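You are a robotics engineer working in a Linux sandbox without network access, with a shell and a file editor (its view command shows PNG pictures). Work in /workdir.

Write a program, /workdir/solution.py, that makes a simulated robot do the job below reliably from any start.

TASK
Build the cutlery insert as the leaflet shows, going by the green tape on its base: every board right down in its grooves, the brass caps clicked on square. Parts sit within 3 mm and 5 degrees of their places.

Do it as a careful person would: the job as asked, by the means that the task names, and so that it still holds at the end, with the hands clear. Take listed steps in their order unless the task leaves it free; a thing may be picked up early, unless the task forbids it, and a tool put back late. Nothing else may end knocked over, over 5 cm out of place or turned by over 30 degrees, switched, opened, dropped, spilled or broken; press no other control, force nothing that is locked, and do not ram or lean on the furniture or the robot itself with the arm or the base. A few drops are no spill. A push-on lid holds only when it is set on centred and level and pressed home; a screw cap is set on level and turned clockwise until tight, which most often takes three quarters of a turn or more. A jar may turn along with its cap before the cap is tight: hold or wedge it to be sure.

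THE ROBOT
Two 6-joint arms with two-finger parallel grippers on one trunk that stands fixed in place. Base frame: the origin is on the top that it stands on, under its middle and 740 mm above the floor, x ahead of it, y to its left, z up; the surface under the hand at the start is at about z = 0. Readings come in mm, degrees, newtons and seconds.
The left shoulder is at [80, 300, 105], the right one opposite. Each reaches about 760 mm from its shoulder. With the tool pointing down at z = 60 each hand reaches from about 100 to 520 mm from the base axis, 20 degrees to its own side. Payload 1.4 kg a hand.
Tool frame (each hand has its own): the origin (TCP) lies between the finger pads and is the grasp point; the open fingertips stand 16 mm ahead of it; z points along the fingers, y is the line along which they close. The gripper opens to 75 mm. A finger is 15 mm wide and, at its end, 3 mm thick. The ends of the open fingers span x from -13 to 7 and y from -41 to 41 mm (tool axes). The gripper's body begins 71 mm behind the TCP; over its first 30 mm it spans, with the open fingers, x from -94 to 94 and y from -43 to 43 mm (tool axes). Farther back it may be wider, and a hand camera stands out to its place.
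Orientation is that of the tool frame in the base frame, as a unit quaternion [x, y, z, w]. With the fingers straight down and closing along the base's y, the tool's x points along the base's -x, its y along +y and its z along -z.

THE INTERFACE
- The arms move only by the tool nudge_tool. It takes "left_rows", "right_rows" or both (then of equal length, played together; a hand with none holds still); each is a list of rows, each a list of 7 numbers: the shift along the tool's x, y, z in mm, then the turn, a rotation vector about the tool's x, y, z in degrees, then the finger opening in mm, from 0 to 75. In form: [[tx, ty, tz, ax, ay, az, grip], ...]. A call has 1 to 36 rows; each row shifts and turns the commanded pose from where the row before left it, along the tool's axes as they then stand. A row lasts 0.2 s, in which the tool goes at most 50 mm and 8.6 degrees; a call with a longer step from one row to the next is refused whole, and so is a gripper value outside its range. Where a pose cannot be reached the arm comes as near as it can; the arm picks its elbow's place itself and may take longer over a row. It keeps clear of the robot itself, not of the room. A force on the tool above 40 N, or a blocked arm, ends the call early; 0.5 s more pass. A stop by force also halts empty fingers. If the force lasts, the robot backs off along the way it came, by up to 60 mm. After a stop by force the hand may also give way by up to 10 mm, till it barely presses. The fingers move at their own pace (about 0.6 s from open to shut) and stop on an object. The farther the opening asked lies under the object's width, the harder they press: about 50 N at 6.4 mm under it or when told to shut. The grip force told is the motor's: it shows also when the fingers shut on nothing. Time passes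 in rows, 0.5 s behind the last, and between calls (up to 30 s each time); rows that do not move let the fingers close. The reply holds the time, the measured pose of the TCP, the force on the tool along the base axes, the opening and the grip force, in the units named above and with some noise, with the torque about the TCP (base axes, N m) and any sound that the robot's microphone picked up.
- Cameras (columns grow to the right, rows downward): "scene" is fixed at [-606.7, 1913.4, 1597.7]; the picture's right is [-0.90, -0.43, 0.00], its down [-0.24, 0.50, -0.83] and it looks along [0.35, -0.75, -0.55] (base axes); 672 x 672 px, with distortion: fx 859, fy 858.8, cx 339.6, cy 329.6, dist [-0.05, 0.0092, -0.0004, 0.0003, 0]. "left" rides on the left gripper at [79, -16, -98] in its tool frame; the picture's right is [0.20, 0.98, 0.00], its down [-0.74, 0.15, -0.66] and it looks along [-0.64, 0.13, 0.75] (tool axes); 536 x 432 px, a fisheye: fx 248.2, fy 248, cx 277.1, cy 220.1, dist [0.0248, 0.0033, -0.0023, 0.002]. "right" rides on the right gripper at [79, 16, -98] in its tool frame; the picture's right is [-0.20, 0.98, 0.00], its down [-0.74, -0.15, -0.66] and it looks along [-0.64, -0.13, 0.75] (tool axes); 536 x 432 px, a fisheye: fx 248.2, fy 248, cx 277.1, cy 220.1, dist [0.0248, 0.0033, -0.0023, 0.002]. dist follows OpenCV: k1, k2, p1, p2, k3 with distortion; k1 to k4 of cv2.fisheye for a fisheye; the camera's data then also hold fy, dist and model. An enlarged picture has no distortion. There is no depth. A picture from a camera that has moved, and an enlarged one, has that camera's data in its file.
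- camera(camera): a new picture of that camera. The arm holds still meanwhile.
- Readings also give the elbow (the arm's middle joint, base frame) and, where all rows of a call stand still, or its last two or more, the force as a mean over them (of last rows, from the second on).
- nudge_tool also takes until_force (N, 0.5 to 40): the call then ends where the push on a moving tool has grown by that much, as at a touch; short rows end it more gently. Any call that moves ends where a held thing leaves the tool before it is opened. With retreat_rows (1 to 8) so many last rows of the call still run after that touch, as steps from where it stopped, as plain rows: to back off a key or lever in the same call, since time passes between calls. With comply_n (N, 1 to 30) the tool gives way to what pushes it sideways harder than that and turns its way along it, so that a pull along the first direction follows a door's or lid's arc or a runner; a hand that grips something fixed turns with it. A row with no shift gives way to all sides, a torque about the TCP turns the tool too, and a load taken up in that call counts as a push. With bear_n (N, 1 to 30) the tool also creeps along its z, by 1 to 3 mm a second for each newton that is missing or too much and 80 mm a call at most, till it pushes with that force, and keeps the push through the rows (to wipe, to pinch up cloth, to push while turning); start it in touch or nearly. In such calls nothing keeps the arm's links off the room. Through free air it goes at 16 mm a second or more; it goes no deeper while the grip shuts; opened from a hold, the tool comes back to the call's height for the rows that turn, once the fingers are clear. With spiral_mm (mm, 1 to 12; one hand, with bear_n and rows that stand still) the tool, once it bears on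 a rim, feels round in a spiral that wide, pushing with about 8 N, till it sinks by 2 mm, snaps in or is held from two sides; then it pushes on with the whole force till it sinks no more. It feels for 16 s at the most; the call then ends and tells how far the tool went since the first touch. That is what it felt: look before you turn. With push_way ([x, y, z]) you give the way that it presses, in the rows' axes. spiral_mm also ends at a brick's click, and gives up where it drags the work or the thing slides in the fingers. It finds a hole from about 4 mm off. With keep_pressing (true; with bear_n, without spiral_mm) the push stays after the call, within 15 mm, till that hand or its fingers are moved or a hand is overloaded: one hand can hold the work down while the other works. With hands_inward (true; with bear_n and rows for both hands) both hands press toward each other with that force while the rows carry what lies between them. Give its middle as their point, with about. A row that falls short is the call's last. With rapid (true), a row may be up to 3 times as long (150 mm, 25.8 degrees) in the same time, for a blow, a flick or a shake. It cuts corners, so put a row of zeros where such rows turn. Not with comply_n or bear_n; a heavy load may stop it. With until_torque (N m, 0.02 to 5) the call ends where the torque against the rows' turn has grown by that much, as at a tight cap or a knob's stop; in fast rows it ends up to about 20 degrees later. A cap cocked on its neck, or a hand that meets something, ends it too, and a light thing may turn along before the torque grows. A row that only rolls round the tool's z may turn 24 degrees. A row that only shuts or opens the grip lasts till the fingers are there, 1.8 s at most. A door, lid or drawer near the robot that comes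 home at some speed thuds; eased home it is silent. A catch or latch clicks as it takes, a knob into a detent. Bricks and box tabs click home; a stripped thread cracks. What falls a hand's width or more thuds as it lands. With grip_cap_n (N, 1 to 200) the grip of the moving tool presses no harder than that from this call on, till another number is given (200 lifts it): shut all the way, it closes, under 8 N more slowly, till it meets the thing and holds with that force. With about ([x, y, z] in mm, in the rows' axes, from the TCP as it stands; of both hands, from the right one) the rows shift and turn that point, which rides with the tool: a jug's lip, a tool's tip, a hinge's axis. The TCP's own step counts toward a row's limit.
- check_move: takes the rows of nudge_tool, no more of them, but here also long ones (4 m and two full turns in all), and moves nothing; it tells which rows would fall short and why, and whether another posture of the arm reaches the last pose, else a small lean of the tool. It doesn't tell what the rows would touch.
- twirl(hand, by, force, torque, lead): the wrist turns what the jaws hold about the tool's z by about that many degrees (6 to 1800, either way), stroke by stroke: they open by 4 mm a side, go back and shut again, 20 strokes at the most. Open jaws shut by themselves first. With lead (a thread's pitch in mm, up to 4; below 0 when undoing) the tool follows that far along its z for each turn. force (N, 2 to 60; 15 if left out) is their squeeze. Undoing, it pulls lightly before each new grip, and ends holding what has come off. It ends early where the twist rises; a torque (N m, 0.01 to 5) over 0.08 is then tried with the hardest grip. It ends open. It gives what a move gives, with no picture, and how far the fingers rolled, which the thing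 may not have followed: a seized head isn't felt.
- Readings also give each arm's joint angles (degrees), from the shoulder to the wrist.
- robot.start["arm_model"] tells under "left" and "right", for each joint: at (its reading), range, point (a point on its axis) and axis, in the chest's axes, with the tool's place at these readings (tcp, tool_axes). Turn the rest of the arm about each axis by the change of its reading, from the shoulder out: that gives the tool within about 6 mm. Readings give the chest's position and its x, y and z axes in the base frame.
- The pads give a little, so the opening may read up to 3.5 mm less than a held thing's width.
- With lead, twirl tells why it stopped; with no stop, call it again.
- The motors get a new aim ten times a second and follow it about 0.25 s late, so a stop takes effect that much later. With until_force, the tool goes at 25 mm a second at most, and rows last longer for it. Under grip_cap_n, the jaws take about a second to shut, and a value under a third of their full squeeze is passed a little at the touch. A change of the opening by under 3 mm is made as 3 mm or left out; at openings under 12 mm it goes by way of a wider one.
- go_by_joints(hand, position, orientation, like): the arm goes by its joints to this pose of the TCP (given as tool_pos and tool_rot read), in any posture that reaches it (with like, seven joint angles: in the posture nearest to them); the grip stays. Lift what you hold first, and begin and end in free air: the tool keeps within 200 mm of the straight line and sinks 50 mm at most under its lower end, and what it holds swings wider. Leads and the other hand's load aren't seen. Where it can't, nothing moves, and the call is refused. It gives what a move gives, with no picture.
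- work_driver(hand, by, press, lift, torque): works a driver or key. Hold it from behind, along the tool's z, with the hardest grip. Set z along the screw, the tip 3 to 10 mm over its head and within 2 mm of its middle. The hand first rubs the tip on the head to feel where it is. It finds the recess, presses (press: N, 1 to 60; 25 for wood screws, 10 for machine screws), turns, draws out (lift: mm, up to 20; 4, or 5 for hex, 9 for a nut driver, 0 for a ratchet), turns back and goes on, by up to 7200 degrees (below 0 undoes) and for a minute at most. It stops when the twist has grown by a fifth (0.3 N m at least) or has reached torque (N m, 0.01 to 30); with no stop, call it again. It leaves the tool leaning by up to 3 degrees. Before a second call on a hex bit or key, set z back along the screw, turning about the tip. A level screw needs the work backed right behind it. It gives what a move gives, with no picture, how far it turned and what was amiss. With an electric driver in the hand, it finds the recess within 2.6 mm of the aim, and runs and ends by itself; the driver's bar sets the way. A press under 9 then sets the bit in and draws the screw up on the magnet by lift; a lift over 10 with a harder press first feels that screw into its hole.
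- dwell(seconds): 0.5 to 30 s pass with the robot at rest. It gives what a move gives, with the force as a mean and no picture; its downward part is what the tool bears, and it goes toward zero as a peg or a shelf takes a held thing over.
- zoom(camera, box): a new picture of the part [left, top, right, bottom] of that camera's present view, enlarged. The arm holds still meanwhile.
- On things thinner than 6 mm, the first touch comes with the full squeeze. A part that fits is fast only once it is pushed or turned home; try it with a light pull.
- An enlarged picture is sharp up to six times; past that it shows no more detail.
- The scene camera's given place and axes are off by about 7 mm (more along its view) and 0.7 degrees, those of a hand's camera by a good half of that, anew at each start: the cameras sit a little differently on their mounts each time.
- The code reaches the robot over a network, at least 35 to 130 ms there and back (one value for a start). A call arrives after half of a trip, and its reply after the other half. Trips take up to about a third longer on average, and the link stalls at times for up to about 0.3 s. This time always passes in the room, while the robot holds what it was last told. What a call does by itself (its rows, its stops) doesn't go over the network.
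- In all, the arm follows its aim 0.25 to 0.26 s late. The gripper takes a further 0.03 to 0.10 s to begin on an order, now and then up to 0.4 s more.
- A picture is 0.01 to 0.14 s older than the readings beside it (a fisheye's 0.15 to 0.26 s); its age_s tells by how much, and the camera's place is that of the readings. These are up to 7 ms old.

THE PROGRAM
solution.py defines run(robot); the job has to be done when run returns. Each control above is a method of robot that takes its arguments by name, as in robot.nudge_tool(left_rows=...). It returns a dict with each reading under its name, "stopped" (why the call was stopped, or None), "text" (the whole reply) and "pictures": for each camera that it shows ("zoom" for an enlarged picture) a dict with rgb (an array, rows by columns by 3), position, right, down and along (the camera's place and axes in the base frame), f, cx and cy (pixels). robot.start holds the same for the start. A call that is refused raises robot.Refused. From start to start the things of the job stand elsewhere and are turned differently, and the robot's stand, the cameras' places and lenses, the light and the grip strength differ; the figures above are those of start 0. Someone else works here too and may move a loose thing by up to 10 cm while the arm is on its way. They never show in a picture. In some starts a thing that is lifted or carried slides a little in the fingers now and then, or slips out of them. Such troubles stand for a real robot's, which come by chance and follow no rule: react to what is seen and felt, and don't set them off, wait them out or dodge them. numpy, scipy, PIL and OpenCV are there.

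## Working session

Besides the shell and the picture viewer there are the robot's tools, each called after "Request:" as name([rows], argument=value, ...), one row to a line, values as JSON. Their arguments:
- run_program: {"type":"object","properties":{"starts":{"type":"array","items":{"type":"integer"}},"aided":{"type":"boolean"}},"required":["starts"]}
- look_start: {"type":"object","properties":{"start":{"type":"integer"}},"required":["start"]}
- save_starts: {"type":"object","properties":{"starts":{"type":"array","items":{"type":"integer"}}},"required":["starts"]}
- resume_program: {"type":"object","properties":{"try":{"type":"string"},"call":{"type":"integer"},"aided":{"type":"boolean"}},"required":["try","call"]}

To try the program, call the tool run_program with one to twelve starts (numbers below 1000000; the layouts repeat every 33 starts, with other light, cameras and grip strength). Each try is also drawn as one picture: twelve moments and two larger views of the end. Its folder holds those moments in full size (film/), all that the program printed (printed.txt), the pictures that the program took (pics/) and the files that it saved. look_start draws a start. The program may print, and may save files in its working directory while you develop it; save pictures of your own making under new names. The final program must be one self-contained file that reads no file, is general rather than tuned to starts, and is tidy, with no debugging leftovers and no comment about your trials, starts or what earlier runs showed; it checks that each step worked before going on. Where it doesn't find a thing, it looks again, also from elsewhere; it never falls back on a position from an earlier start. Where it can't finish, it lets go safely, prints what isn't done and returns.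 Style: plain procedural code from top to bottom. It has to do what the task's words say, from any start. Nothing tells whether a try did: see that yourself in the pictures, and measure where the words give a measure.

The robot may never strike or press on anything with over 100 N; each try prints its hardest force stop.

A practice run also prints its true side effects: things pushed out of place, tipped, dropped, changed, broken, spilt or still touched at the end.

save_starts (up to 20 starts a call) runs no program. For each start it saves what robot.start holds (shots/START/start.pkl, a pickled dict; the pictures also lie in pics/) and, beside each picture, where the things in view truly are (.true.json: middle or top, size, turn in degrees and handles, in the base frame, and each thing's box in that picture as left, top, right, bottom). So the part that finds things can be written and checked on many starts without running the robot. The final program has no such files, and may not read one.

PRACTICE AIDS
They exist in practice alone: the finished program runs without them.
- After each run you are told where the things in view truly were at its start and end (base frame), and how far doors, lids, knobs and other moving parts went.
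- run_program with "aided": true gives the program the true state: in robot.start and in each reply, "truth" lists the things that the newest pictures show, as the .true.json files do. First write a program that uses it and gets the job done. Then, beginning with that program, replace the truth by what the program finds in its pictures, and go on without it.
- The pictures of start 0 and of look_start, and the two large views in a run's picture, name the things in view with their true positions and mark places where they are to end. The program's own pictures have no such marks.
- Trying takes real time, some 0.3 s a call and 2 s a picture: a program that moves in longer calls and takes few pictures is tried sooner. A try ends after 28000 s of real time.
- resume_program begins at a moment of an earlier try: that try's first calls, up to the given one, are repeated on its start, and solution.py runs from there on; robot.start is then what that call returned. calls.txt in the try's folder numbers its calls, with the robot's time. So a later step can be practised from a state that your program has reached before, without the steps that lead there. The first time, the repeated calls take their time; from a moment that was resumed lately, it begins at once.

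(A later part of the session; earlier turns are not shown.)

```bash
cd /workdir; sed -n 420,1000p final.py
```

```text
    pixels = project(view, points)
    keep = np.flatnonzero(in_view(view, pixels))
    keep = keep[cast(view, pixels[keep], scene)[0] > (points[keep] - view.pose[:3, 3]) @ view.pose[:3, 2] - 0.3]
    points, steps, pixels = points[keep], steps[keep], pixels[keep]
    along = project(view, points + steps) - pixels
    length = norm(along, axis=1) + 1e-6
    normals = along[:, ::-1] * [-1, 1] / length[:, None]
    _, colours, glossy = cast(view, np.vstack([pixels + 1.5 * normals, pixels - 1.5 * normals]), scene)
    change = np.subtract(*np.split(colours, 2)) @ FEATURES.T
    glossy = np.subtract(*np.split(1.0 * glossy, 2))
    contrast = norm(change, axis=1)
    keep = contrast > 0.1
    return SimpleNamespace(points=points[keep], steps=steps[keep], pixels=pixels[keep], normals=normals[keep],
                           channels=(change[keep] / contrast[keep, None]) @ FEATURES, contrast=contrast[keep], glossy=glossy[keep],
                           weights=np.minimum(length[keep] / 4, 1))


def edge_profiles(view, edges, reach, blur):
    """How much the picture changes in the expected way, from -reach to reach pixels across each edge point."""
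    image = cv2.GaussianBlur(view.rgb.astype(np.float32), (0, 0), blur) + 8
    across = np.arange(-reach - 1, reach + 2)[:, None] * edges.normals[:, None]
    colours = 0
    for step in (-1.5, 0, 1.5):
        grid = (edges.pixels + step * edges.normals[:, ::-1] * [1, -1])[:, None] + across
        colours = colours + cv2.remap(image, grid.astype(np.float32), None, cv2.INTER_LINEAR, borderMode=cv2.BORDER_REPLICATE)
    level = ndimage.uniform_filter1d(colours, 9, axis=1, mode="nearest")[:, 1:-1]
    change = (colours[:, 2:] - colours[:, :-2]) / level * (0.3 + blur)
    return np.maximum(np.einsum("nkc,nc->nk", change, edges.channels), change @ SHEEN * edges.glossy[:, None])


def edge_offsets(view, edges, spans):
    """Distance in pixels from each edge point to the best edge within its span, and that edge's strength (0 to 1)."""
    reach = int(spans.max())
    profiles = edge_profiles(view, edges, reach + 1, 0.73 + np.median(spans) / 30)
    before, middle, after = profiles[:, :-2], profiles[:, 1:-1], profiles[:, 2:]
    offsets = np.arange(-reach, reach + 1)
    out = np.abs(offsets) / spans[:, None]
    peaks = middle * ((middle >= before) & (middle >= after) & (out <= 1))
    at = np.arange(len(peaks)), (peaks * (1 - 0.5 * out)).argmax(1)
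    fine = 0.5 * (before[at] - after[at]) / np.minimum(before[at] - 2 * middle[at] + after[at], -1e-6)
    return offsets[at[1]] + np.clip(fine, -1, 1), np.clip(peaks[at] / (0.03 + 0.15 * edges.contrast), 0, 1)


def edge_slopes(view, edges, frame):
    """Pixels that each edge point moves along its normal for a twist of the things about the frame."""
    local = (edges.points - view.pose[:3, 3]) @ view.pose[:3, :3]
    slope = np.c_[edges.normals, -(edges.normals * local[:, :2]).sum(1) / local[:, 2]] * view.f / local[:, 2:]
    slope = slope @ view.pose[:3, :3].T @ frame[:3, :3]
    return np.c_[slope, np.radians(np.cross(apply(inv(frame), edges.points), slope))]


def fit(views, things, others, frame, doubt, scale=3.0):
    """Moves the things as one, with the frame, until their edges lie on those in the pictures.

    doubt is the covariance of the frame's pose; the search begins that many deviations wide and narrows.
    Gives the frame's pose, its covariance, and the share and the amount of the edges that were found."""
    prior = inv(doubt)
    found = nothing = SimpleNamespace(pose=frame, cov=doubt, share=0.0, count=0.0)
    for scale in scale * 0.6 ** np.arange(12):
        moved = [(kind, found.pose @ inv(frame) @ T) for kind, T in things]
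        rows = []
        for view in views:
            edges = visible_edges(view, moved, others)
            if len(edges.points) > 3:
                slopes = edge_slopes(view, edges, found.pose)
                spans = np.clip(scale * np.sqrt(((slopes @ doubt) * slopes).sum(1)), 3, 45)
                rows.append(np.c_[slopes, np.transpose(edge_offsets(view, edges, spans)), edges.weights, spans])
        if not rows:
            return nothing
        rows = np.vstack(rows)
        slopes, (offsets, strength, weights, spans) = rows[:, :6], rows[:, 6:].T
        away, step = untwist(inv(frame) @ found.pose), np.zeros(6)
        for width in (1.0, 0.6, 0.4, 0.3, 0.2, 0.2):
            misfit = (offsets - slopes @ step) / np.maximum(width * spans, 1.0)
            trust = weights * strength ** 2 / (1 + misfit ** 2) ** 2 / (spans / 2) ** 2
            information = slopes.T @ (slopes * trust[:, None]) + prior
            step = np.linalg.solve(information, slopes.T @ (trust * offsets) - prior @ away)
        agree = (np.abs(offsets - slopes @ step) < np.maximum(1.5, 0.6 * norm(slopes[:, :3], axis=1))) & (strength > 0.4)
        found = SimpleNamespace(pose=found.pose @ twist(step), cov=inv(information),
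                                share=weights @ agree / weights.sum(), count=weights @ agree)
        if np.percentile(spans, 80) < 4.5 and scale < 1:
            break
    return found


def edge_evidence(view, edges, pixels, blur):
    """From 0 to 1: how well the picture shows each edge at these pixels (trials by edge points by 2)."""
    image = cv2.GaussianBlur(view.rgb.astype(np.float32), (0, 0), blur) + 8
    ahead, behind = (cv2.remap(image, (pixels + step * edges.normals).astype(np.float32), None, cv2.INTER_LINEAR,
                               borderMode=cv2.BORDER_REPLICATE) for step in (blur, -blur))
    change = np.einsum("knc,nc->kn", np.log(ahead / behind), edges.channels)
    change = np.where(edges.glossy, np.maximum(change, np.log(ahead / behind) @ SHEEN * edges.glossy), change)
    return np.clip(change / (0.05 + 0.25 * edges.contrast), -0.5, 1) * in_view(view, pixels)


def slide(views, kind, T, others, reach):
    """Slides a board along itself to where its grooves and ends are seen. Gives the pose and how well they show."""
    shifts = np.arange(-reach, reach + 0.1, 0.4)
    score, total = np.zeros(len(shifts)), 1e-6
    for view in views:
        edges = visible_edges(view, [(kind, T)], others)
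        across = np.abs(edges.steps @ T[:3, 0]) < 0.1
        if across.any():
            moved = project(view, edges.points + shifts[:, None, None] * T[:3, 0])
            speed = np.abs(((project(view, edges.points + T[:3, 0]) - edges.pixels) * edges.normals).sum(1))
            weights = across * edges.weights * np.minimum(speed, 2) ** 2
            score += edge_evidence(view, edges, moved, 1.5) @ weights
            total += weights.sum()
    best = np.argmax(ndimage.gaussian_filter1d(score, 1) / total - 0.1 * np.abs(shifts) / reach)
    return T @ shift(shifts[best]), score[best] / max(total, 8)


def doubt_of(spread):
    return np.diag(np.square(spread, dtype=float))


def carried_doubt(spread, source, frame):
    """Covariance, about the frame, of a pose error with this spread about the source."""
    T = inv(frame) @ source
    carry = np.kron(np.eye(2), T[:3, :3])
    carry[:3, 3:] = np.radians(np.cross(T[:3, 3], T[:3, :3].T).T)
    return carry @ doubt_of(spread) @ carry.T


# ---------------------------------------------------------------- room to move

def gripper_balls(opening):
    """Balls (place and radius) that cover a gripper, in its tool frame."""
    balls = [(87, y, -107, 22) for y in (-17, 17)] + [(45, 0, -125, 12), (-44, 0, -125, 42), (-44, 0, -170, 42)]
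    balls += [(x, y, -80, 20) for x in (-70, -42, -14) for y in (-26, 0, 26)] + [(-76, y, -100, 20) for y in (-12, 12)]
    balls += [(x, y, z, 0) for x in (-88, -42, 5) for y in (-44, 44) for z in (-62, -88)]
    for z, side in itertools.product((16, 8, 0, -10, -24, -40, -56), (1, -1)):
        up = 16 - z
        for x, y in itertools.product(np.linspace(-6 - 0.93 * up, 5, 2 + up // 14), (0, min(3 + 0.33 * up, 25))):
            balls.append((x, side * (opening / 2 + y), z, 0))
    return np.array(balls, float)


def part_balls(kind, T):
    """Points along the edges of a part."""
    low, high = BOUNDS[kind].reshape(2, 3)
    xs = np.linspace(low[0], high[0], int((high[0] - low[0]) / 14) + 2)
    points = apply(T, list(itertools.product(xs, (low[1], high[1]), (low[2], high[2]))))
    return np.c_[points, np.zeros(len(points))]


def arm_balls(hand, q):
    """Balls along the upper arm and the forearm."""
    slopes = np.radians([q[1], q[1] + q[2] - ELBOW_BEND, q[1] + q[2] + q[3]])
    knots = np.cumsum([(20, 0, 0), *(LINKS[:, None] * np.c_[np.sin(slopes), np.zeros(3), np.cos(slopes)])], axis=0)
    points = np.vstack([np.linspace(knots[i], knots[i + 1], n) for i, n in enumerate((5, 5, 2))])
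    return np.c_[apply(shift(*W.shoulder[hand]) @ turn(z=-SIDE[hand] * q[0]), points), np.full(len(points), 48)]


def arm_hulls(hand):
    """Sets of points whose hulls cover an arm: its foot, its links, its gripper and its camera."""
    knots = [W.shoulder[hand] * (1, 1, 0.4), *arm_balls(hand, joints(hand))[[0, 4, 9, 11], :3], apply(tool(hand), (-44, 0, -115))]
    links = [np.vstack([a + size * BALL, b + size * BALL]) for a, b, size in zip(knots, knots[1:], (60, 52, 55, 48, 40))]
    camera = np.vstack([CUBE * 20 + W.mount[hand][:3, 3] + (8, 0, -9), CUBE * 10 + (-10, 0, -140)])
    return links + [apply(tool(hand), points) for points in (*grip_hulls(hand), camera)]


def solid(T, bounds):
    """An obstacle: the way into its own frame, and its half sizes."""
    low, high = np.reshape(bounds, (2, 3))
    return inv(T @ shift(*(low + high) / 2)), (high - low) / 2


def gripper_solids(T, opening):
    """Obstacles that cover a gripper at T."""
    bounds = [(-92, -50, -100, 6, 50, -57), (-92, -42, -215, 0, 42, -100), (0, -40, -140, 110, 40, -85)]
    for (low, high), side in itertools.product(itertools.pairwise((-58, -34, -16, -4, 4, 10, 16)), (1, -1)):
        up = 16 - low
        bounds.append(box((-6 - 0.93 * up, 5), side * (opening / 2 + np.array([0, min(3 + 0.33 * up, 25)])), (low, high), 0)[:6])
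    return [solid(T, each) for each in bounds]


def arm_solids(hand, q):
    return [solid(shift(*ball[:3]), np.repeat([-45, 45], 3)) for ball in arm_balls(hand, q)]


def stacked(solids):
    return np.array([way for way, _ in solids]), np.array([half for _, half in solids])


def body():
    """The robot's mast and the feet of its arms."""
    return [solid(np.eye(4), (-45, -45, 0, 45, 45, 900))] + [solid(shift(*W.shoulder[h]), (-55, -55, -110, 55, 55, 30)) for h in SIDE]


def obstacles(hand, but=(), arms=True):
    """Everything that this hand must not meet, with or without the other arm."""
    base = base_pose()
    other = other_hand(hand)
    solids = [solid(np.eye(4), (-900, -2000, -200, 1500, 2000, 0))] + body()
    if arms:
        solids += arm_solids(other, joints(other)) + gripper_solids(tool(other), W.reading[other + "_opening"])
    if W.base_known:
        solids.append(solid(base, (-140, -200, 0, 140, 200, FLOOR)))
        for x, y in itertools.product((POST_X, -POST_X), (POST_Y, -POST_Y)):
            solids += [solid(base @ shift(x, y), (-12, -12, 0, 12, 12, POST_TOP)),
                       solid(base @ shift(x, y), (-4, -4, 0, 4, 4, POST_TOP + 8))]
    solids += [solid(pose_of(part), BOUNDS[part.kind]) for part in W.parts
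               if part is not W.held[hand] and not any(part is spared for spared in but)]
    return stacked(solids + [solid(base @ T, bounds) for T, bounds in W.fixtures])


def gaps(balls, solids):
    """Least distance of the balls from each obstacle; below 0 where they meet."""
    ways, halves = solids
    beyond = np.abs(balls[:, :3] @ ways[:, :3, :3].transpose(0, 2, 1) + ways[:, None, :3, 3]) - halves[:, None]
    return (norm(np.maximum(beyond, 0), axis=2) + np.minimum(beyond.max(2), 0) - balls[:, 3]).min(1)


def gap(balls, solids):
    return gaps(balls, solids).min()


def placed(balls, T):
    return np.c_[apply(T, balls[:, :3]), balls[:, 3]]


# ---------------------------------------------------------------- moving

REST = np.array([-80.0, -10, 85, 80, 90, 0])
FRICTION = np.array([0.17, 0.22, 0.15, 0.25, 0.38, 0.3])     # degrees by which the joints trail their command
DITHER = np.outer((2.2, -1.8, 1.4, -1, 0.6, -0.3, 0), FRICTION * (1, 1, -1.5, 1, 1, 1))


def move(hand, aims, opening=None):
    """Plays commanded poses, one a row, and then some rows at rest."""
    W.opening[hand] = W.opening[hand] if opening is None else float(opening)
    rows = []
    for aim in aims:
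        step = untwist(inv(W.aim[hand]) @ aim)
        count = int(max(norm(step[:3]) / 45, norm(step[3:]) / 8)) + 1
        poses = [between(W.aim[hand], aim, k / count) for k in range(count + 1)]
        rows += [untwist(inv(A) @ B).tolist() + [W.opening[hand]] for A, B in zip(poses, poses[1:])]
        W.aim[hand] = aim
    rows += [[0.0] * 6 + [W.opening[hand]]] * (2 if aims else 4)
    for first in range(0, len(rows), 36):
        W.reading = W.robot.nudge_tool(**{hand + "_rows": rows[first:first + 36]})
        W.heard += W.reading["text"].partition("heard:")[2]
        if W.reading["stopped"] or "out of reach" in W.reading["text"]:
            W.aim[hand], W.lag[hand] = read_pose(hand), np.zeros(6)
            raise Trouble(W.reading["stopped"] or "the %s hand's aim is out of reach" % hand)


def command(hand, q):
    """The commanded pose at which the joints come to rest at q."""
    return forward(hand, limited(q + W.lag[hand], JOINT_LOW + [1, 1, -1, 0.4, 1, 0.4], JOINT_HIGH - 0.4))


def aim_for(hand, T):
    return command(hand, joints_for(hand, T))


def note_lag(hand, T):
    """In free air, after a dither about T: learns how far the joints sag, or finds the command anew if it has strayed."""
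    astray = untwist(inv(W.aim[hand]) @ read_pose(hand))
    if norm(astray[:3]) > 16 or norm(astray[3:]) > 3.5:
        W.lag[hand] = np.zeros(6)
        return anchor(hand, T)
    W.lag[hand] = 0.4 * W.lag[hand] + 0.6 * np.clip(inverse(hand, W.aim[hand]) - inverse(hand, read_pose(hand)), -2, 2)


def through(hand, poses):
    """Commanded poses that take the hand through these poses, each a little ahead for the joints' friction."""
    aims, last, lead = [], joints(hand), np.zeros(6)
    for T in poses:
        q = joints_for(hand, T)
        lead = np.clip(lead + 2 * (q - last), -FRICTION, FRICTION)
        aims.append(command(hand, q + lead))
        last = q
    return aims


def line(A, B, step):
    """Poses along the straight way from A to B."""
    way = untwist(inv(A) @ B)
    count = int(max(norm(way[:3]) / step, norm(way[3:]) / 4)) + 1
    return [between(A, B, k / count) for k in range(1, count + 1)]


def straight(hand, T, step):
    return through(hand, line(tool(hand), T, step))


def dither(hand, T):
    """Commanded poses that sway ever less about T, so that the joints' friction leaves the hand right there."""
    q = joints_for(hand, T)
    return [command(hand, q + sway) for sway in DITHER]


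def settle(hand, T):
    move(hand, straight(hand, T, 15) + dither(hand, T))
    note_lag(hand, T)


def joint_line(knots):
    """Joint angles along the knots, in steps of one row, slower at both ends."""
    lengths = np.r_[0, np.cumsum([max(np.abs(b - a) / (3.5, 3.5, 4, 6, 6, 7)) + 1e-6 for a, b in zip(knots, knots[1:])])]
    shares = np.linspace(0, 1, int(1.25 * lengths[-1]) + 3)
    shares = shares - 0.08 * np.sin(2 * np.pi * shares)
    return np.array([np.interp(shares * lengths[-1], lengths, angles) for angles in np.transpose(knots)]).T


def route(hand, T):
    """Joint angles of a free way to T: the direct one, or a raised one."""
    start, end = joints(hand), limited(joints_for(hand, T))
    solids = obstacles(hand)
    balls = gripper_balls(W.opening[hand])
    if W.held[hand]:
        balls = np.vstack([balls, part_balls(W.held[hand].kind, W.held[hand].pose)])

    def room(q):
        return gap(np.vstack([placed(balls, tool_at(hand, q)), arm_balls(hand, q)[2:]]), solids)

    def raised(q, by):
        return limited(q - [0, by, 0, 0, 0, 0])

    def spare(path):
        """The least room beyond what is wanted; less is wanted near an end that is tight itself."""
        places = np.array([tool_at(hand, q)[:3, 3] for q in path])
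        wanted = np.minimum(*(free - 4 + 0.25 * norm(places - places[i], axis=1) for i, free in ends))
        return (np.array([room(q) for q in path]) - np.minimum(wanted, 25)).min()

    ends = (0, room(start)), (-1, room(end))
    if ends[1][1] < -4:
        raise Trouble("there is no room for the %s hand where it is to go" % hand)
    ways = [[raised(start, by), raised(end, by)] for by in (0, 4, 8, 13, 20)]
    for upper, elbow in ((0, 90), (-20, 110), (15, 65), (-30, 90)):
        folded = [np.array([q[0], upper, elbow, 70, 90, q[5]]) for q in (start, end)]
        ways += [[raised(start, 8), via, raised(end, 8)] for via in (np.mean(folded, 0), *folded)]
        ways.append([raised(start, 8), *folded, raised(end, 8)])
    tried = []
    for way in ways:
        path = joint_line([start, *way, end])
        tried.append((spare(path), path))
        if tried[-1][0] >= 0:
            break
    least, path = max(tried, key=lambda each: each[0])
    if least < -15:
        raise Trouble("no free way for the %s hand" % hand)
    return path[1:]


def travel(hand, T, opening=None, exact=False):
    """Goes through free air to T, or as near as the joints allow."""
    aims = [command(hand, q) for q in route(hand, T)] + (dither(hand, T) if exact else [])
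    move(hand, aims, opening)
    if exact:
        note_lag(hand, T)


def meets_body(hand, aim):
    """Asks the robot whether its own body would keep the arm from this commanded pose."""
    above = limited(inverse(hand, shift(z=50) @ aim))
    poses = [W.aim[hand], *(forward(hand, q) for q in np.linspace(joints(hand), above, 12)[1:]), aim]
    rows = [untwist(inv(A) @ B).tolist() + [48.0] for A, B in itertools.pairwise(poses)]
    return "robot's body" in W.robot.check_move(**{hand + "_rows": rows})["text"]


def rest_pose(hand):
    return tool_at(hand, REST)


def use(hand):
    """Makes room for this hand by sending the other one to its rest."""
    other = other_hand(hand)
    if np.abs(joints(other) - REST).max() > 5:
        travel(other, rest_pose(other))


def anchor(hand, T):
    """Goes to a pose by the joints, which makes the commanded pose known."""
    aim = aim_for(hand, T)
    W.reading = W.robot.go_by_joints(hand=hand, position=aim[:3, 3].tolist(),
                                     orientation=Rotation.from_matrix(aim[:3, :3]).as_quat().tolist())
    W.aim[hand] = aim


def setup(robot):
    W.robot, W.reading, W.lens = robot, robot.start, robot.start["pictures"]
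    W.heard, W.mishaps, W.lost_at, W.watch, W.seen = "", 0, None, None, None
    W.state, W.chance = np.zeros(27), np.random.default_rng(0)
    W.doubt = np.diag(np.square([40, 40, 5] + 2 * [1, 1, 1, 2.5, 2.5, 2.5, 4, 4, 4, 0.5, 0.5, 0.5]))
    W.base_known, W.parts, W.fixtures, W.leaflet, W.tint = False, [], [], [], {}
    W.shoulder, W.mount, W.camera, W.aim, W.lag, W.opening, W.held = {}, {}, {}, {}, {}, {}, {}
    for hand in SIDE:
        model = robot.start["arm_model"][hand]
        W.shoulder[hand] = np.add(robot.start["chest position"], [*model["point"][0][:2], model["point"][1][2]])
        W.mount[hand] = inv(read_pose(hand)) @ given_camera(robot.start["pictures"][hand])
        W.camera[hand], W.aim[hand] = W.mount[hand], read_pose(hand)
        W.lag[hand], W.opening[hand], W.held[hand] = np.zeros(6), 75.0, None
    W.body, W.jammed = stacked(body()), {}


# ---------------------------------------------------------------- calibration

ARM_NOISE = (1.0, 1.0, 1.0, 0.3, 0.3, 0.3)      # what the calibration cannot explain of a camera's pose


def fit_base(views, T, doubt):
    """Fits the base, with what is built into it, near the pose T; from other starts too while the fit is poor."""
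    built = [("base", np.eye(4))] + [(part.kind, part.pose) for part in W.parts if part.slot and part.kind != "cap"]
    loose = scenery(part for part in W.parts if not part.slot or part.kind == "cap")
    fits = []
    for away in W.chance.multivariate_normal(np.zeros(6), doubt, 6) * np.array([[0], [0], [1], [1], [2], [2]]):
        start = T @ twist(away)
        fits.append(fit(views, [(kind, start @ pose) for kind, pose in built], loose, start, doubt, 7 if len(fits) == 1 else 4))
        if fits[-1].share > (0.86, 0.8, 0.76, 0.73, 0.7, 0)[len(fits) - 1] - 0.1 * (views[0].hand == "scene"):
            break
    found = max(fits, key=lambda found: found.share * found.count ** 0.3)
    return found


def see_base(views):
    """Fits the base to pictures from one place of a hand, and refines the calibration.

    Gives the pose at which the base appears from this place of the hand, or None."""
    view = views[0]

    def seen_with(state):
        return inv(true_camera(view.hand, view.joints, view.given, state)) @ base_pose(state)

    expected = inv(seen_with(W.state))
    slopes = np.array([10 * untwist(expected @ seen_with(W.state + step / 10)) for step in np.eye(len(W.state))]).T
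    doubt = slopes @ W.doubt @ slopes.T + carried_doubt(ARM_NOISE, view.pose, base_pose())
    start, rough = base_pose(), np.trace(doubt[:3, :3]) > 12 ** 2
    for size in (1, 0.4, 0.15) if rough else ():
        trials = [start @ twist(v) for v in size * W.chance.multivariate_normal(np.zeros(6), doubt, 600)]
        start = trials[np.argmax(felt_match(view, trials))]
    found = fit_base(views, start, doubt * (36 / np.trace(doubt[:3, :3]) if rough else 1))
    if found.share < 0.6 or found.count < 60:
        return None
    seen = inv(view.pose) @ found.pose
    gain = W.doubt @ slopes.T @ inv(doubt)
    W.state = W.state + gain @ untwist(inv(base_pose()) @ found.pose)
    W.doubt = W.doubt - gain @ (doubt - found.cov) @ gain.T + np.diag(W.doubt.diagonal()) * 2e-4
    return refresh(views)[0].pose @ seen


def overview(base):
    """The scene camera's picture of the base, placed so that it shows the base at this pose; none if it shows badly."""
    lens = W.lens["scene"]
    camera = given_camera(lens)
    whole = SimpleNamespace(pose=camera, f=lens["f"], centre=np.array([lens["cx"], lens["cy"]]))
    pixels = project(whole, apply(base, CUBE * (150, 210, 60) + (0, 0, 60)))
    view = enlarge("scene", np.clip([*pixels.min(0), *pixels.max(0)], 0, len(lens["rgb"])))
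    if W.watch is None:
        view.pose = camera
        doubt = carried_doubt((7, 7, 12, 0.7, 0.7, 0.7), camera, base) + doubt_of((8, 8, 3, 1, 1, 1.5))
    else:
        view.pose, doubt = base @ W.watch, doubt_of((0.7, 0.7, 0.3, 0.1, 0.1, 0.2))
    view.free = ~covered(view, [points for hand in SIDE for points in arm_hulls(hand)])
    found = fit_base([view], base, doubt)
    if found.share < 0.6 or found.count < 100:
        return []
    W.watch = inv(found.pose) @ view.pose
    view.pose = base @ W.watch
    return [view]


def fingertip_ray(view, tip):
    """Direction, in the camera's frame, of the very end of the dark grey finger that should be at tip."""
    view.pose = W.camera[view.hand]
    light, red, _ = tints(view)
    light, red, size = cv2.GaussianBlur(light, (0, 0), 1), cv2.GaussianBlur(red, (0, 0), 2.5), len(light)
    behind = np.percentile(light[size // 6:size // 2, size // 3:-size // 3], 35)
    labels, _ = ndimage.label(ndimage.binary_opening((light < behind - 0.27) & (np.abs(red - 0.02) < 0.12), iterations=3))
    outward = project(view, tip) - project(view, tip + [0, np.sign(tip[1]), -5])
    outward /= norm(outward)
    ends = []
    for label in np.unique(labels[-size // 4])[1:]:
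        pixels = np.argwhere(labels == label)[:, ::-1]
        far = pixels @ outward
        ends.append(pixels[far > far.max() - 0.005 * view.f].mean(0) + 0.002 * view.f * outward)
    end = min(ends, key=lambda end: norm(end - project(view, tip)), default=view.centre)
    return np.r_[(end - view.centre) / view.f, 1]


def camera_by_fingers(hand):
    """Where the camera sits relative to the fingers, from their tips at two openings; None if they show badly."""
    tips, directions = [], []
    for opening in (75, 16):
        move(hand, [], opening)
        for side in (1, -1):
            tip = np.array([4.5, side * (W.reading[hand + "_opening"] / 2 + 1.25), 16])
            local = apply(inv(W.camera[hand]), tip)
            direction = fingertip_ray(shoot(hand, (*local[:2] / local[2], 0.2)), tip)
            tips.append(tip)
            directions.append(W.mount[hand][:3, :3] @ direction / norm(direction))
    across = np.array([np.eye(3) - np.outer(d, d) for d in directions])
    place = np.linalg.solve(across.sum(0), np.einsum("nij,nj->i", across, tips))
    misfit = np.abs(np.einsum("nij,nj->ni", across, tips - place)).max()
    return place if misfit < 1.2 and norm(place - W.mount[hand][:3, 3]) < 16 else None


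def calibrate_fingers(hand):
    """Looks at the fingertips against plain ground until two places of the hand agree on them."""
    solids, plain, options = obstacles(hand, arms=False), W.bare | footprint("base", base_pose(), 0), []
    for q in VIEWPOINTS:
        T = tool_at(hand, q)
        eye = (T @ W.camera[hand])[:3, 3]
        ways = apply(T, list(itertools.product((-12, 5, 22), range(-54, 55, 6), (16,)))) - eye
        clutter = 1 - under(eye - ways * eye[2] / np.minimum(ways[:, 2:], -1), plain).mean()
        if clutter < 0.3 and gap(placed(gripper_balls(75), T), solids) > 40:
            options.append((1000 * clutter + norm(q - joints(hand)), q))
    places = []
    for _, q in sorted(options, key=lambda option: option[0])[:8]:
        travel(hand, tool_at(hand, q), 75)
        place = camera_by_fingers(hand)
        if place is not None:
            close = [other for other in places if norm(other - place) < 1.5]
            places.append(place)
            if close:
                places = close + [place]
                break
    if not places:
        raise Trouble("the %s fingertips are not to be seen" % hand)
    W.camera[hand] = shift(*np.median(places, axis=0) - W.mount[hand][:3, 3]) @ W.mount[hand]


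# ---------------------------------------------------------------- finding things

CELL = 2.0
GRID = np.stack(np.meshgrid(np.arange(-150, 850, CELL), np.arange(-1000, 1000, CELL)), axis=-1)
TAPE_PLACE = (-85, 141, FLOOR)
HUES = {OAK: (0.15, 0.48), WALNUT: (0.48, 1.0), BEECH: (-9, 0.5), BRASS: (-9, 0.3)}
FELT_PROBES = np.array([(x * (122 + out), y * (182 + out), FLOOR, -np.sign(out)) for out in (-20, -7, 7, 20)
                        for x, y in itertools.product(np.linspace(-1, 1, 9), repeat=2) if max(abs(x), abs(y)) == 1])


def tints(view):
    """Log brightness, redness and blueness of a picture. The grey gripper tells the camera's colour cast."""
    logs = np.log(cv2.GaussianBlur(view.rgb.astype(np.float32), (0, 0), 1) + 5)
    if view.hand not in W.tint:
        grey = logs[ndimage.binary_erosion(view.gripper, iterations=8)]
        W.tint[view.hand] = np.median(grey - grey[:, 1:2], axis=0)
    red, green, blue = np.moveaxis(logs - W.tint[view.hand], 2, 0)
    return green, red - green, blue - green


def materials(view):
    """Masks of a picture: the bench's mat, and wood or brass."""
    light, red, blue = tints(view)
    mat = (np.abs(red + 0.15) < 0.09) & (np.abs(blue + 0.09) < 0.09) & (light > 3.4)
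    warm = ((red > 0.02) & (red - blue > 0.15) | (red > -0.1) & (blue < -0.3)) & (light > 3.1) | (light > 5.45)
    return mat & ~warm, warm, light


def felt_match(view, poses):
    """How well the outline of the felt lies on the picture, for each of these poses of the base."""
    _, red, blue = tints(view)
    felt = (blue > 0.02) & (np.abs(red + 0.06) < 0.1)
    pixels = project(view, np.array([apply(T, FELT_PROBES[:, :3]) for T in poses]))
    cells = np.clip(pixels, 0, len(felt) - 1).astype(int)
    return (np.where(felt[cells[..., 1], cells[..., 0]], 1, -1) * FELT_PROBES[:, 3] * in_view(view, pixels)).mean(1)


def base_by_tape(view):
    """The best match and pose of a base whose tape is a green patch of this picture."""
    _, red, blue = tints(view)
    labels, _ = ndimage.label((red < -0.45) & (blue < -0.3) & view.free)
    sizes = np.bincount(labels.ravel())[1:]
    poses = []
    for patch in np.argsort(-sizes)[:4]:
        ray = rays(view, np.argwhere(labels == patch + 1).mean(0)[None, ::-1])[0]
        if sizes[patch] > 25 and ray[2] < -0.2:
            tape = view.pose[:3, 3] + ray * (FLOOR - view.pose[2, 3]) / ray[2]
            poses += [upright(*tape, yaw) @ inv(shift(*TAPE_PLACE)) for yaw in range(0, 360, 3)]
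    matches = felt_match(view, poses) if poses else [0]
    return max(matches), poses[np.argmax(matches)] if poses else None


def from_above(view, layer, z):
    """A layer of a picture laid out on the grid at height z, NaN where it is not seen."""
    lens = np.array([[view.f, 0, view.centre[0]], [0, view.f, view.centre[1]], [0, 0, 1]])
    H = lens @ (inv(view.pose) @ shift(*GRID[0, 0], z))[:3, [0, 1, 3]] * [CELL, CELL, 1]
    laid = cv2.warpPerspective(np.where(view.free, layer, np.nan).astype(np.float32), H, GRID.shape[1::-1],
```

```bash
cd /workdir; sed -n 1000,1420p final.py
```

```text
    laid = cv2.warpPerspective(np.where(view.free, layer, np.nan).astype(np.float32), H, GRID.shape[1::-1],
                               flags=cv2.WARP_INVERSE_MAP | cv2.INTER_NEAREST, borderValue=np.nan)
    depth = H[2, 0] * np.arange(GRID.shape[1]) + H[2, 1] * np.arange(GRID.shape[0])[:, None] + H[2, 2]
    laid[(depth < 40) | (depth > 650)] = np.nan
    return laid


def sight(camera, points):
    """From 0 to 1 for each point: how well a camera at this pose sees it in its wide window, clear of the fingers."""
    local = apply(inv(camera), points)
    x, y = (local[:, :2] / np.maximum(local[:, 2:], 1)).T
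    return ((np.abs(x) < 0.95) & (y > -1.15) & (y < -0.1)) * np.minimum(1, (300 / norm(local, axis=1)) ** 2)


def find_base(views):
    """Finds the base by its tape, and calibrates with all the pictures that show it."""
    match, T = max((base_by_tape(view) for view in views), key=lambda each: each[0])
    if match < 0.4:
        return False
    W.state[:3] = *T[:2, 3], heading(T)
    outline = apply(T, FELT_PROBES[:, :3])
    for view in sorted(views, key=lambda view: -sight(view.pose, outline).mean()):
        if sight(view.pose, outline).mean() > 0.1 and see_base(refresh([view])) is not None:
            W.base_known = True
    return W.base_known


def carve(views):
    """Maps of the bench: where it lies bare, and where the nearest pictures agree on wood or brass, high and low."""
    bare, tall = np.full((2, *GRID.shape[:2]), np.nan, np.float32)
    low = np.zeros(bare.shape)
    layers = []
    for view in views:
        mat, warm, light = materials(view)
        warm = ndimage.maximum_filter(warm, 5)
        veil = np.zeros(warm.shape)
        for _, T in leaflet():
            cv2.fillConvexPoly(veil, outline_in(view, apply(T, CUBE * (70, 235, 175) + (50, 0, 154))), np.nan)
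        veil[ndimage.maximum_filter(mat, 5) | warm & (light < 4.6)] = 0
        distance = np.hypot(norm(GRID - view.pose[:2, 3], axis=2), view.pose[2, 3]).astype(np.float32)
        layers.append((ndimage.minimum_filter(mat, 7), warm + veil, distance + from_above(view, veil, 15)))
    limit = 1.25 * np.fmin.reduce([distance for _, _, distance in layers]) + 20
    for view, (mat, warm, distance) in zip(views, layers):
        near = distance < limit
        np.fmax(bare, from_above(view, mat, 0), out=bare, where=near)
        np.fmin(tall, np.fmin(from_above(view, warm, 44), from_above(view, warm, 30)), out=tall, where=near)
        low += near * np.nan_to_num(from_above(view, warm, 9) - 0.6)
    taken = ~ndimage.minimum_filter(bare > 0, 7)
    return SimpleNamespace(bare=bare > 0, tall=ndimage.binary_dilation(tall > 0) & taken, low=(0.6 + 0.4 * (low > 0)) * taken)


def footprint(kind, T, margin):
    """The grid cells under a thing, or within the margin of it."""
    cells = np.zeros(GRID.shape[:2], np.uint8)
    hull = cv2.convexHull(((apply(T, corners(kind))[:, :2] - GRID[0, 0]) / CELL).round().astype(np.int32))
    cv2.fillConvexPoly(cells, hull, 1)
    return cv2.polylines(cells, [hull], True, 1, max(int(2 * margin / CELL), 1)) > 0


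def under(points, layer):
    """The cells of a map that lie under these points."""
    columns, rows = np.clip((points[:, :2] - GRID[0, 0]) / CELL, 0, np.subtract(GRID.shape[1::-1], 1)).astype(int).T
    return layer[rows, columns]


def blocks(layer, length, width, yaws):
    """For each grid cell: how well a free-standing block of this outline explains the layer, and at which yaw."""
    reach = int((np.hypot(length, width) / 2 + 22) / CELL)
    y, x = np.mgrid[-reach:reach + 1, -reach:reach + 1] * CELL
    best, angle = np.zeros((2, *layer.shape), np.float32)
    left, top, wide, high = cv2.boundingRect(np.uint8(layer > 0))
    part = np.s_[max(top - 8, 0):top + high + 8, max(left - 8, 0):left + wide + 8]
    for yaw in yaws:
        along, across = np.abs(np.tensordot(turn(z=-yaw)[:2, :2], [x, y], 1)) - np.reshape([length, width], (2, 1, 1)) / 2
        inside = (along < -2) & (across < 0)
        beside = (along < 0) & (across > 9) & (across < 17)
        beyond = (along > 9) & (along < 19) & (across < 0)
        kernel = inside / inside.sum() - 0.5 * beside / beside.sum() - 0.5 * beyond / beyond.sum()
        score = cv2.filter2D(np.float32(layer[part]), -1, np.float32(kernel), borderType=cv2.BORDER_CONSTANT)
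        angle[part][score > best[part]] = yaw
        best[part] = np.maximum(best[part], score)
    return cv2.GaussianBlur(best, (0, 0), 1), angle


def best_block(score, angle, z):
    cell = np.unravel_index(score.argmax(), score.shape)
    return upright(*GRID[cell], z, angle[cell])


def best_views(views, kind, T):
    points = part_balls(kind, T)[:, :3]
    return sorted(views, key=lambda view: -sight(view.pose, points).mean())[:3]


def find_bench(views):
    """Finds the bench's top, the leaflet that stands on it and the room that is left."""
    W.leaflet = []
    W.bare = carve(views).bare
    labels, _ = ndimage.label(ndimage.binary_opening(W.bare, iterations=4))
    top = np.argwhere((labels > 0) & (np.bincount(labels.ravel()) > 6000)[labels])[:, ::-1]
    W.bench = cv2.fillConvexPoly(np.zeros(W.bare.shape, np.uint8), cv2.convexHull(top.astype(np.int32)), 1) > 0
    W.bare &= W.bench
    covered = W.bench & ~W.bare & ~footprint("base", base_pose(), 25)
    score, angle = blocks(covered, LEAFLET_WIDTH, LEAFLET_DEPTH, range(0, 180, 4))
    lean, fits = turn(y=LEAFLET_LEAN), []
    for _ in range(4):
        T = best_block(score, angle, 0) @ turn(z=90)
        score[norm(GRID - T[:2, 3], axis=2) < 100] = 0
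        T = T @ turn(z=180 * (T[:2, 0] @ T[:2, 3] < 0)) @ shift(-LEAFLET_DEPTH / 2)
        fits.append(fit(best_views(views, "leaflet", T @ lean), [("leaflet", T @ lean)], [("base", base_pose())], T,
                        doubt_of((15, 10, 1, 0.5, 2, 4)), 1.5))
    found = max(fits, key=lambda found: found.share * found.count)
    foot, half = inv(base_pose()) @ found.pose, LEAFLET_WIDTH / 2 + 2
    W.leaflet = [foot @ lean]
    W.fixtures = [(foot @ lean, (-7, -half, 0, 60, half, 315)), (foot, (60, -half, 0, LEAFLET_DEPTH + 10, half, 100)),
                  (inv(base_pose()) @ shift(GRID[W.bench][:, 0].max()), (0, -2000, 0, 500, 2000, 1500))]


def looks_like(views, kind, T):
    """Whether a part there has the right hue: little of brass's warmth is red, and most of walnut's."""
    points = apply(T, np.outer(np.linspace(-0.35, 0.35, 15), (SIZE[kind][0], 0, 0)) - (0, 0, 3))
    samples = []
    for view in views:
        pixels = project(view, points)
        columns, rows = pixels[in_view(view, pixels)].astype(int).T
        samples += np.array(tints(view))[1:, rows, columns].T.tolist()
    red, blue = np.median(samples, axis=0) if samples else (0, 0)
    low, high = HUES[MATERIAL[kind]]
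    return low < red / max(red - blue, 0.05) < high


def has_twin(part, T):
    """Whether another part of this kind is known to be at T."""
    return any(other.kind == part.kind and other is not part and norm((pose_of(other) - T)[:3, 3]) < 15 for other in W.parts)


def forget(part):
    W.parts = [other for other in W.parts if other is not part]


def confirm(part, views):
    """Fits a part that the maps suggest, in each way that it might be turned. From 0 to 1: how sure it is there."""
    T = pose_of(part)
    views = best_views(views, part.kind, T)
    spread = (6, 6, 1, 0.5, 0.5, 8) if part.kind == "cap" else (5 + 3 * (part.kind == "slat"), 5, 2, 0.5, 0.5, 2)
    trials = [[see_part(part, [view], spread, T @ turn(z=yaw)) for view in views] for yaw in UNLIKE[part.kind]]
    fits = max(trials, key=lambda fits: sum(found.quality for found in fits))
    found = max(fits, key=lambda found: found.quality * min(found.count, 80))
    again = [see_part(part, [view], (2, 2, 1, 0.5, 0.5, 1), found.pose).quality for view in views]
    part.pose = inv(base_pose()) @ upright(*found.pose[:3, 3], heading(found.pose))
    return np.mean(sorted(again)[-2:]) * (not has_twin(part, found.pose) and looks_like(views, part.kind, found.pose))


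def missing(kind):
    return sum(len(slots) for each, slots in STEPS if each == kind) - sum(part.kind == kind for part in W.parts)


def find_parts(views):
    """Adds the missing parts that these pictures show."""
    maps = carve(views)
    room = ndimage.minimum_filter(W.bench, 21) & ~footprint(*leaflet()[0], 10) & ~footprint("base", base_pose(), 20)
    for kind, T in scenery(W.parts):
        room &= ~footprint(kind, T, 10)
    for kind in (kind for kind in SIZE if missing(kind) > 0):
        length, width, height = SIZE[kind]
        if kind == "cap":
            score, angle = blocks(maps.low * room, length + 8, width + 8, (0, 30, 60))
        else:
            score, angle = blocks(maps.tall & room, length, width, np.arange(0, 180, 600 / length))
        wanted, rated = missing(kind), []
        for _ in range(wanted + 10):
            if sum(rating > 0.6 for rating, _ in rated) == wanted or score.max() < 0.3:
                break
            T = best_block(score, angle, height + 2 * (kind != "cap"))
            score[footprint(kind, T, 20)] = 0
            part = new_part(kind, T)
            if (rating := confirm(part, views)) > 0.4:
                W.parts.append(part)
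                rated.append((rating, part))
        for rank, (_, part) in enumerate(sorted(rated, key=lambda each: -each[0])):
            if rank < wanted:
                room &= ~footprint(kind, pose_of(part), 10)
            else:
                forget(part)


# ---------------------------------------------------------------- finding a part that lies anyhow

def clues(view, part=None):
    """A picture as evidence of a part: 1 for wood or brass that nothing else explains, -1 for neither."""
    warm = materials(view)[1]
    pixels = np.argwhere(np.ones(warm[::4, ::4].shape))[:, ::-1] * 4 + 1.5
    depth, colour, _ = cast(view, pixels, surroundings(part))
    ways = rays(view, pixels)
    cleats = footprint("base", base_pose(), 28) & ~footprint("base", base_pose(), 0)
    bench = under(view.pose[:3, 3] - ways * view.pose[2, 3] / np.minimum(ways[:, 2:], -1e-3), W.bench & ~cleats)
    known = np.where(np.isfinite(depth), colour[:, 0] > colour[:, 1] - 0.01, ~bench)
    known = np.kron(ndimage.maximum_filter(known.reshape(warm[::4, ::4].shape), 3), np.ones((4, 4), bool))
    return cv2.GaussianBlur(np.float32(np.where(warm, 1, -1) * (view.free & ~known)), (0, 0), 1.2)


def silhouette_match(views, evidence, kind, middles, turns):
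    """For each pose: the evidence that the part would cover in the pictures, per area of its largest face."""
    size = np.array(SIZE[kind], float)
    score = np.zeros(len(middles))
    for axis in range(3):
        counts = np.where(np.arange(3) == axis, 1, np.clip(size ** 0.6, 2, 14).astype(int))
        grid = np.array(list(itertools.product(*[(np.arange(n) + 0.5) / n - 0.5 for n in counts]))) * size
        points, normals = middles[:, None] + grid @ turns.transpose(0, 2, 1), turns[:, :, axis]
        for view, layer in zip(views, evidence):
            sight_line = view.pose[:3, 3] - middles
            distance = norm(sight_line, axis=1)
            facing = (sight_line * normals).sum(1) / distance
            pixels = project(view, points + (normals * np.sign(facing)[:, None] * size[axis] / 2)[:, None])
            seen = cv2.remap(layer, np.float32(pixels), None, cv2.INTER_LINEAR).mean(1)
            score += seen * np.abs(facing) * size.min() / size[axis] * np.minimum(1, (300 / distance) ** 2)
    return score - 0.1 * np.maximum(np.abs(turns[:, 2]) @ size / 2 - middles[:, 2] - 2, 0)


def likely_poses(views, kind):
    """The poses at which a part's silhouette best covers what is unexplained in these pictures."""
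    evidence = [clues(view) for view in views]
    seeds = np.zeros((0, 3))
    for z in (5, 25, 45, 62):
        votes = sum(np.nan_to_num(from_above(view, np.minimum(layer, 3 * layer), z)) for view, layer in zip(views, evidence))
        seeds = np.vstack([seeds, np.insert(GRID[votes > 1.2], 2, z, axis=1)])
    if not len(seeds):
        return []
    count, size = 9000, np.array(SIZE[kind])
    tilts = W.chance.normal(0, (40, 1500 / max(size[0], 60)), (count, 2)) * W.chance.integers(0, 2, (count, 2))
    tilts[:, 0] += 90 * W.chance.integers(0, 2, count)
    turns = Rotation.from_euler("xyz", np.c_[tilts, W.chance.uniform(0, 180, count)], degrees=True).as_matrix()
    middles = W.chance.choice(seeds, count)
    middles[:, 2] = np.maximum(middles[:, 2], np.abs(turns[:, 2]) @ size / 2)
    best = np.argsort(-silhouette_match(views, evidence, kind, middles, turns))[:40]
    for scale in 0.87 ** np.arange(24):
        steps = W.chance.normal(0, scale, (len(best) * 30, 6)) * (W.chance.random((len(best) * 30, 6)) < 0.5)
        steps[::30] = 0
        turns, middles = turns[best].repeat(30, 0), middles[best].repeat(30, 0)
        middles += np.einsum("nij,nj->ni", turns, steps[:, :3] * (4 + size / 10))
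        turns = turns @ Rotation.from_rotvec(steps[:, 3:] * (0.4, 12 / size[0], 12 / size[0])).as_matrix()
        score = silhouette_match(views, evidence, kind, middles, turns)
        best = score.reshape(-1, 30).argmax(1) + 30 * np.arange(len(best))
    poses = []
    for k in best[np.argsort(-score[best])]:
        T = shift(*middles[k]) @ turn(*Rotation.from_matrix(turns[k]).as_rotvec(degrees=True)) @ shift(z=size[2] / 2)
        if score[k] > 0.25 and all(norm(middles[k] - other[0]) + 40 * (1 - abs(turns[k, :, 1] @ other[1][:3, 1])) > 6 for other in poses):
            poses.append((middles[k], T))
    return [T for _, T in poses[:5]]


def outlined(part, views, T):
    """The pose near T at which a resting cap covers the most brass in the pictures from one place."""
    middle, evidence = apply(T, (0, 0, -SIZE["cap"][2] / 2)), [clues(view, part) for view in views]
    line_of_sight = middle - views[0].pose[:3, 3]
    moves = np.array([(12, 0, 0, 0), (0, 12, 0, 0), (*6 * line_of_sight / line_of_sight[2], 0), (0, 0, 0, 25)])
    best = np.zeros(4)
    for scale in 0.75 ** np.arange(11):
        trials = np.vstack([best, best + W.chance.normal(0, scale, (400, 4)) @ moves])
        turns = Rotation.from_euler("z", trials[:, 3:], degrees=True).as_matrix() @ T[:3, :3]
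        score = silhouette_match(views, evidence, "cap", middle + trials[:, :3], turns)
        score *= (norm(line_of_sight) / norm(line_of_sight + trials[:, :3], axis=1)) ** 2
        best = trials[np.argmax(score - np.square(trials / (80, 80, 35, 500)).sum(1))]
    return upright(*middle + best[:3], best[3]) @ shift(*-middle) @ T


def flips(kind):
    """The ways in which a part can fill the same outline."""
    return [overturned(kind, turn(x=x) @ turn(z=z)) for x in (0, 180) for z in (0, 180)[:1 + ("wall" in kind)]]


def find_fallen(views, kind):
    """Adds a missing part of this kind, however it lies, if these pictures show it."""
    part, fits = new_part(kind, np.eye(4)), []
    for T in likely_poses(views, kind):
        spread = (4, 3, 3, 6, *[min(600 / SIZE[kind][0], 8)] * 2)
        fits += [see_part(part, best_views(views, kind, T), spread, T @ flip) for flip in flips(kind)]
    found = max(fits, key=lambda found: found.quality * found.count ** 0.2, default=None)
    if found and found.quality > 0.3 and looks_like(views, kind, found.pose):
        part.pose = at_rest(kind, inv(base_pose()) @ found.pose)
        W.parts.append(part)
        return part


def at_rest(kind, T):
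    """A measured pose, in the base's frame, laid flat on the bench or the felt where it nearly is so."""
    middle, axis = apply(T, (0, 0, -SIZE[kind][2] / 2)), np.argmax(np.abs(T[2, :3]))
    floor = FLOOR * (np.abs(middle[:2]) < (POST_X, POST_Y)).all()
    heights = np.sort(apply(T, corners(kind))[:, 2])[:4] - floor
    if np.abs(heights).max() > 6 or (axis == 2 and kind != "cap"):
        return T
    level = turn(*np.degrees(np.cross(T[:3, axis], (0, 0, np.sign(T[2, axis])))))
    return shift(*middle[:2], floor + SIZE[kind][axis] / 2) @ level @ shift(*-middle) @ T


def bluntness(kind, view, T):
    """Above 0 if a board's corner looks tapered, below 0 if square. The board lies towards -x and -z of the corner's pose T."""
    f, middle = 4 * apply(inv(view.pose), T[:3, 3])[2], project(view, T[:3, 3])
    pixels = middle + (np.dstack(np.meshgrid(range(80), range(80))) - 40) * view.f / f
    if f < 100 or not in_view(view, pixels[8:-8, 8:-8], 1).all():
        return 0
    crop = SimpleNamespace(rgb=cv2.remap(view.rgb, np.float32(pixels), None, cv2.INTER_LINEAR), pose=view.pose, f=f,
                           centre=40 - (middle - view.centre) * f / view.f)
    board = CUBE * (10, SIZE[kind][1] / 2, 10) - (16 if "wall" in kind else 14, 0, 10)
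    square = CUBE * (10, 3, 10) - (10, 0, 10)
    tapered = np.vstack([square - (0, 0, 4), square * (1, 1 / 3, 1) - (2, 0, 0)])
    masks = [covered(crop, [apply(T, board), apply(T, tongue)]) for tongue in (tapered, square)]
    red, _, blue = np.moveaxis(cv2.GaussianBlur(np.float32(crop.rgb), (0, 0), 1) + 8, 2, 0)
    warmth = np.log(red / blue)
    inside, outside = (warmth[ndimage.binary_erosion(mask, iterations=3, border_value=1)] for mask in (masks[0], ~masks[1]))
    if min(len(inside), len(outside)) < 20 or np.median(inside) - np.median(outside) < 0.2:
        return 0
    wood = np.clip((warmth - np.median(outside)) / (np.median(inside) - np.median(outside)), 0, 1)
    shapes = [cv2.GaussianBlur(np.float32(mask), (0, 0), max(1.0, 0.8 * f / view.f))[8:-8, 8:-8] for mask in masks]
    errors = [cv2.matchTemplate(np.float32(wood), shape, cv2.TM_SQDIFF).min() for shape in shapes]
    return (errors[1] - errors[0]) / (min(errors) + 20)


def foot_shows(kind, view, T):
    """Above 0 if a board in this pose shows its tapered corners at its foot, below 0 if at its top."""
    ends = [T @ turn(z=yaw) @ shift(SIZE[kind][0] / 2) for yaw in (0, 180)]
    return sum(bluntness(kind, view, end @ overturned(kind, turn(x=180))) - bluntness(kind, view, end) for end in ends)


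def hole_shows(view, T):
    """From -1 to 1: whether a cap in this pose shows a hole in its underside, or none in its top."""
    eye = apply(inv(T), view.pose[:3, 3])
    facing = (eye[2] + 6) / norm(eye)
    x, y = np.mgrid[-8:8.1:0.5, -8:8.1:0.5]
    pixels = project(view, apply(T, np.dstack([x, y, np.full(x.shape, -12.0 * (facing < 0))])))
    face = np.log(cv2.remap(cv2.GaussianBlur(view.rgb, (0, 0), 1.2), np.float32(pixels), None, cv2.INTER_LINEAR) + 20.0)
    rough = np.percentile(norm(face - cv2.GaussianBlur(face, (0, 0), 3), axis=2)[np.hypot(x, y) < 7], 80)
    return np.clip(np.log(rough / 0.08 + 0.01), -1, 1) * np.clip(-2 * facing, -1, 1) * in_view(view, pixels).all() * (abs(facing) > 0.2)


def inspect(part):
    """Looks at a fallen part, a board by halves and ends, from several places to tell which way round it lies."""
    kind, T = part.kind, pose_of(part)
    poses = [T]
    pieces = [side * np.maximum(corners(kind), (start, -99, -99)) for start in (0, SIZE[kind][0] / 2 - 30)
              for side in ((1, 1, 1), (-1, 1, 1))]
    if kind == "cap":
        pieces = [corners(kind)]
        x, y, z = apply(T, (0, 0, -6))
        floor = max(z - np.abs(T[2, :3]) @ SIZE[kind] / 2 - 3, 0)
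        poses += [upright(x, y, floor + 12, 0)] + [upright(x, y, floor + 14, yaw) @ turn(x=90) @ shift(z=6) for yaw in (0, 90)]
    looks = []
    for hand in visit(viewpoints(part_balls(kind, T)[:, :3], 4)):
        views = [shoot(hand, window_on(hand, apply(T, points), 18)) for points in pieces]
        looks.append(views)
    return judge(part, poses, looks)


def judge(part, poses, looks):
    """Gives a part the pose, among these and their flips, that the pictures bear out best, and tells how well they do."""
    options = []
    for T in poses:
        starts = [outlined(part, views, T) if part.kind == "cap" else T for views in looks]
        for flip in flips(part.kind):
            fits = [see_part(part, views, (2, 2, 2, 2, 2, 2) if part.kind == "cap" else (2, 2, 2, 2, 1, 1), start @ flip)
                    for views, start in zip(looks, starts)]
            signs = [hole_shows(view, found.pose) if part.kind == "cap" else foot_shows(part.kind, view, found.pose)
                     for views, found in zip(looks, fits) for view in views]
            quality = np.mean(sorted(found.quality for found in fits)[-3:] or 0)
            options.append((quality * (1 + 0.5 * np.tanh(sum(signs) / 4)), quality, max(fits, key=lambda found: found.quality, default=None)))
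    _, quality, found = max(options, key=lambda option: option[0])
    if found:
        part.pose = at_rest(part.kind, inv(base_pose()) @ found.pose)
    return quality


# ---------------------------------------------------------------- looking around

SWEEP = [np.array([swing, 0, 75, 84, 90, roll]) for roll, swings in ((90, range(-90, 80, 32)), (-90, range(54, -110, -32)))
         for swing in swings]
VIEWPOINTS = [np.array([swing, *posture, tilt, roll]) for swing in range(-120, 100, 12) for roll in (-90, -45, 0, 45, 90)
              for posture in ((-25, 105, 84), (0, 75, 84), (0, 95, 84), (15, 75, 84), (25, 55, 80), (30, 60, 62))
              for tilt in (75, 90, 105)]


def visit(places):
    """Takes the hands to these joint angles in turn, and names the hand at each one that could be reached."""
    for hand, q in places:
        use(hand)
        try:
            path = route(hand, tool_at(hand, q))
        except Trouble:
            continue
        move(hand, [command(hand, q) for q in path], 75)
        yield hand


def viewpoints(points, count, hands=SIDE):
    """Several free places, which differ well, for a look at these points."""
    balls = gripper_balls(75)
    options = []
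    for hand in hands:
        solids = obstacles(hand, arms=False)
        for q in VIEWPOINTS:
            T = tool_at(hand, q)
            seen = sight(T @ W.camera[hand], points)
            if seen.mean() > 0.02 and gap(placed(balls, T), solids) > 40 and gap(arm_balls(hand, q)[2:], solids) > 10:
                options.append((hand, q, seen))
    wanted, fresh, chosen = np.ones(len(points)), W.chance.uniform(0.8, 1, len(options)), []
    for _ in range(count if options else 0):
        hand, q, seen = options[np.argmax(fresh * [wanted @ seen for _, _, seen in options])]
        wanted *= 1 - 0.5 * seen
        fresh *= [min(1, norm((q - other) / (40, 25, 25, 25, 40, 120))) if h == hand else 1 for h, other, _ in options]
        chosen.append((hand, q))
    return sorted(chosen, key=lambda each: (each[0], each[1][0]))


def survey(places):
    return [shoot(hand, WIDE) for hand in visit(places)]


def patch(middle, radius):
    """Points on the bench around a place."""
    points = GRID[::15, ::15][W.bench[::15, ::15] & (norm(GRID[::15, ::15] - middle[:2], axis=2) < radius)]
    return np.c_[points, np.full(len(points), 20)]
```

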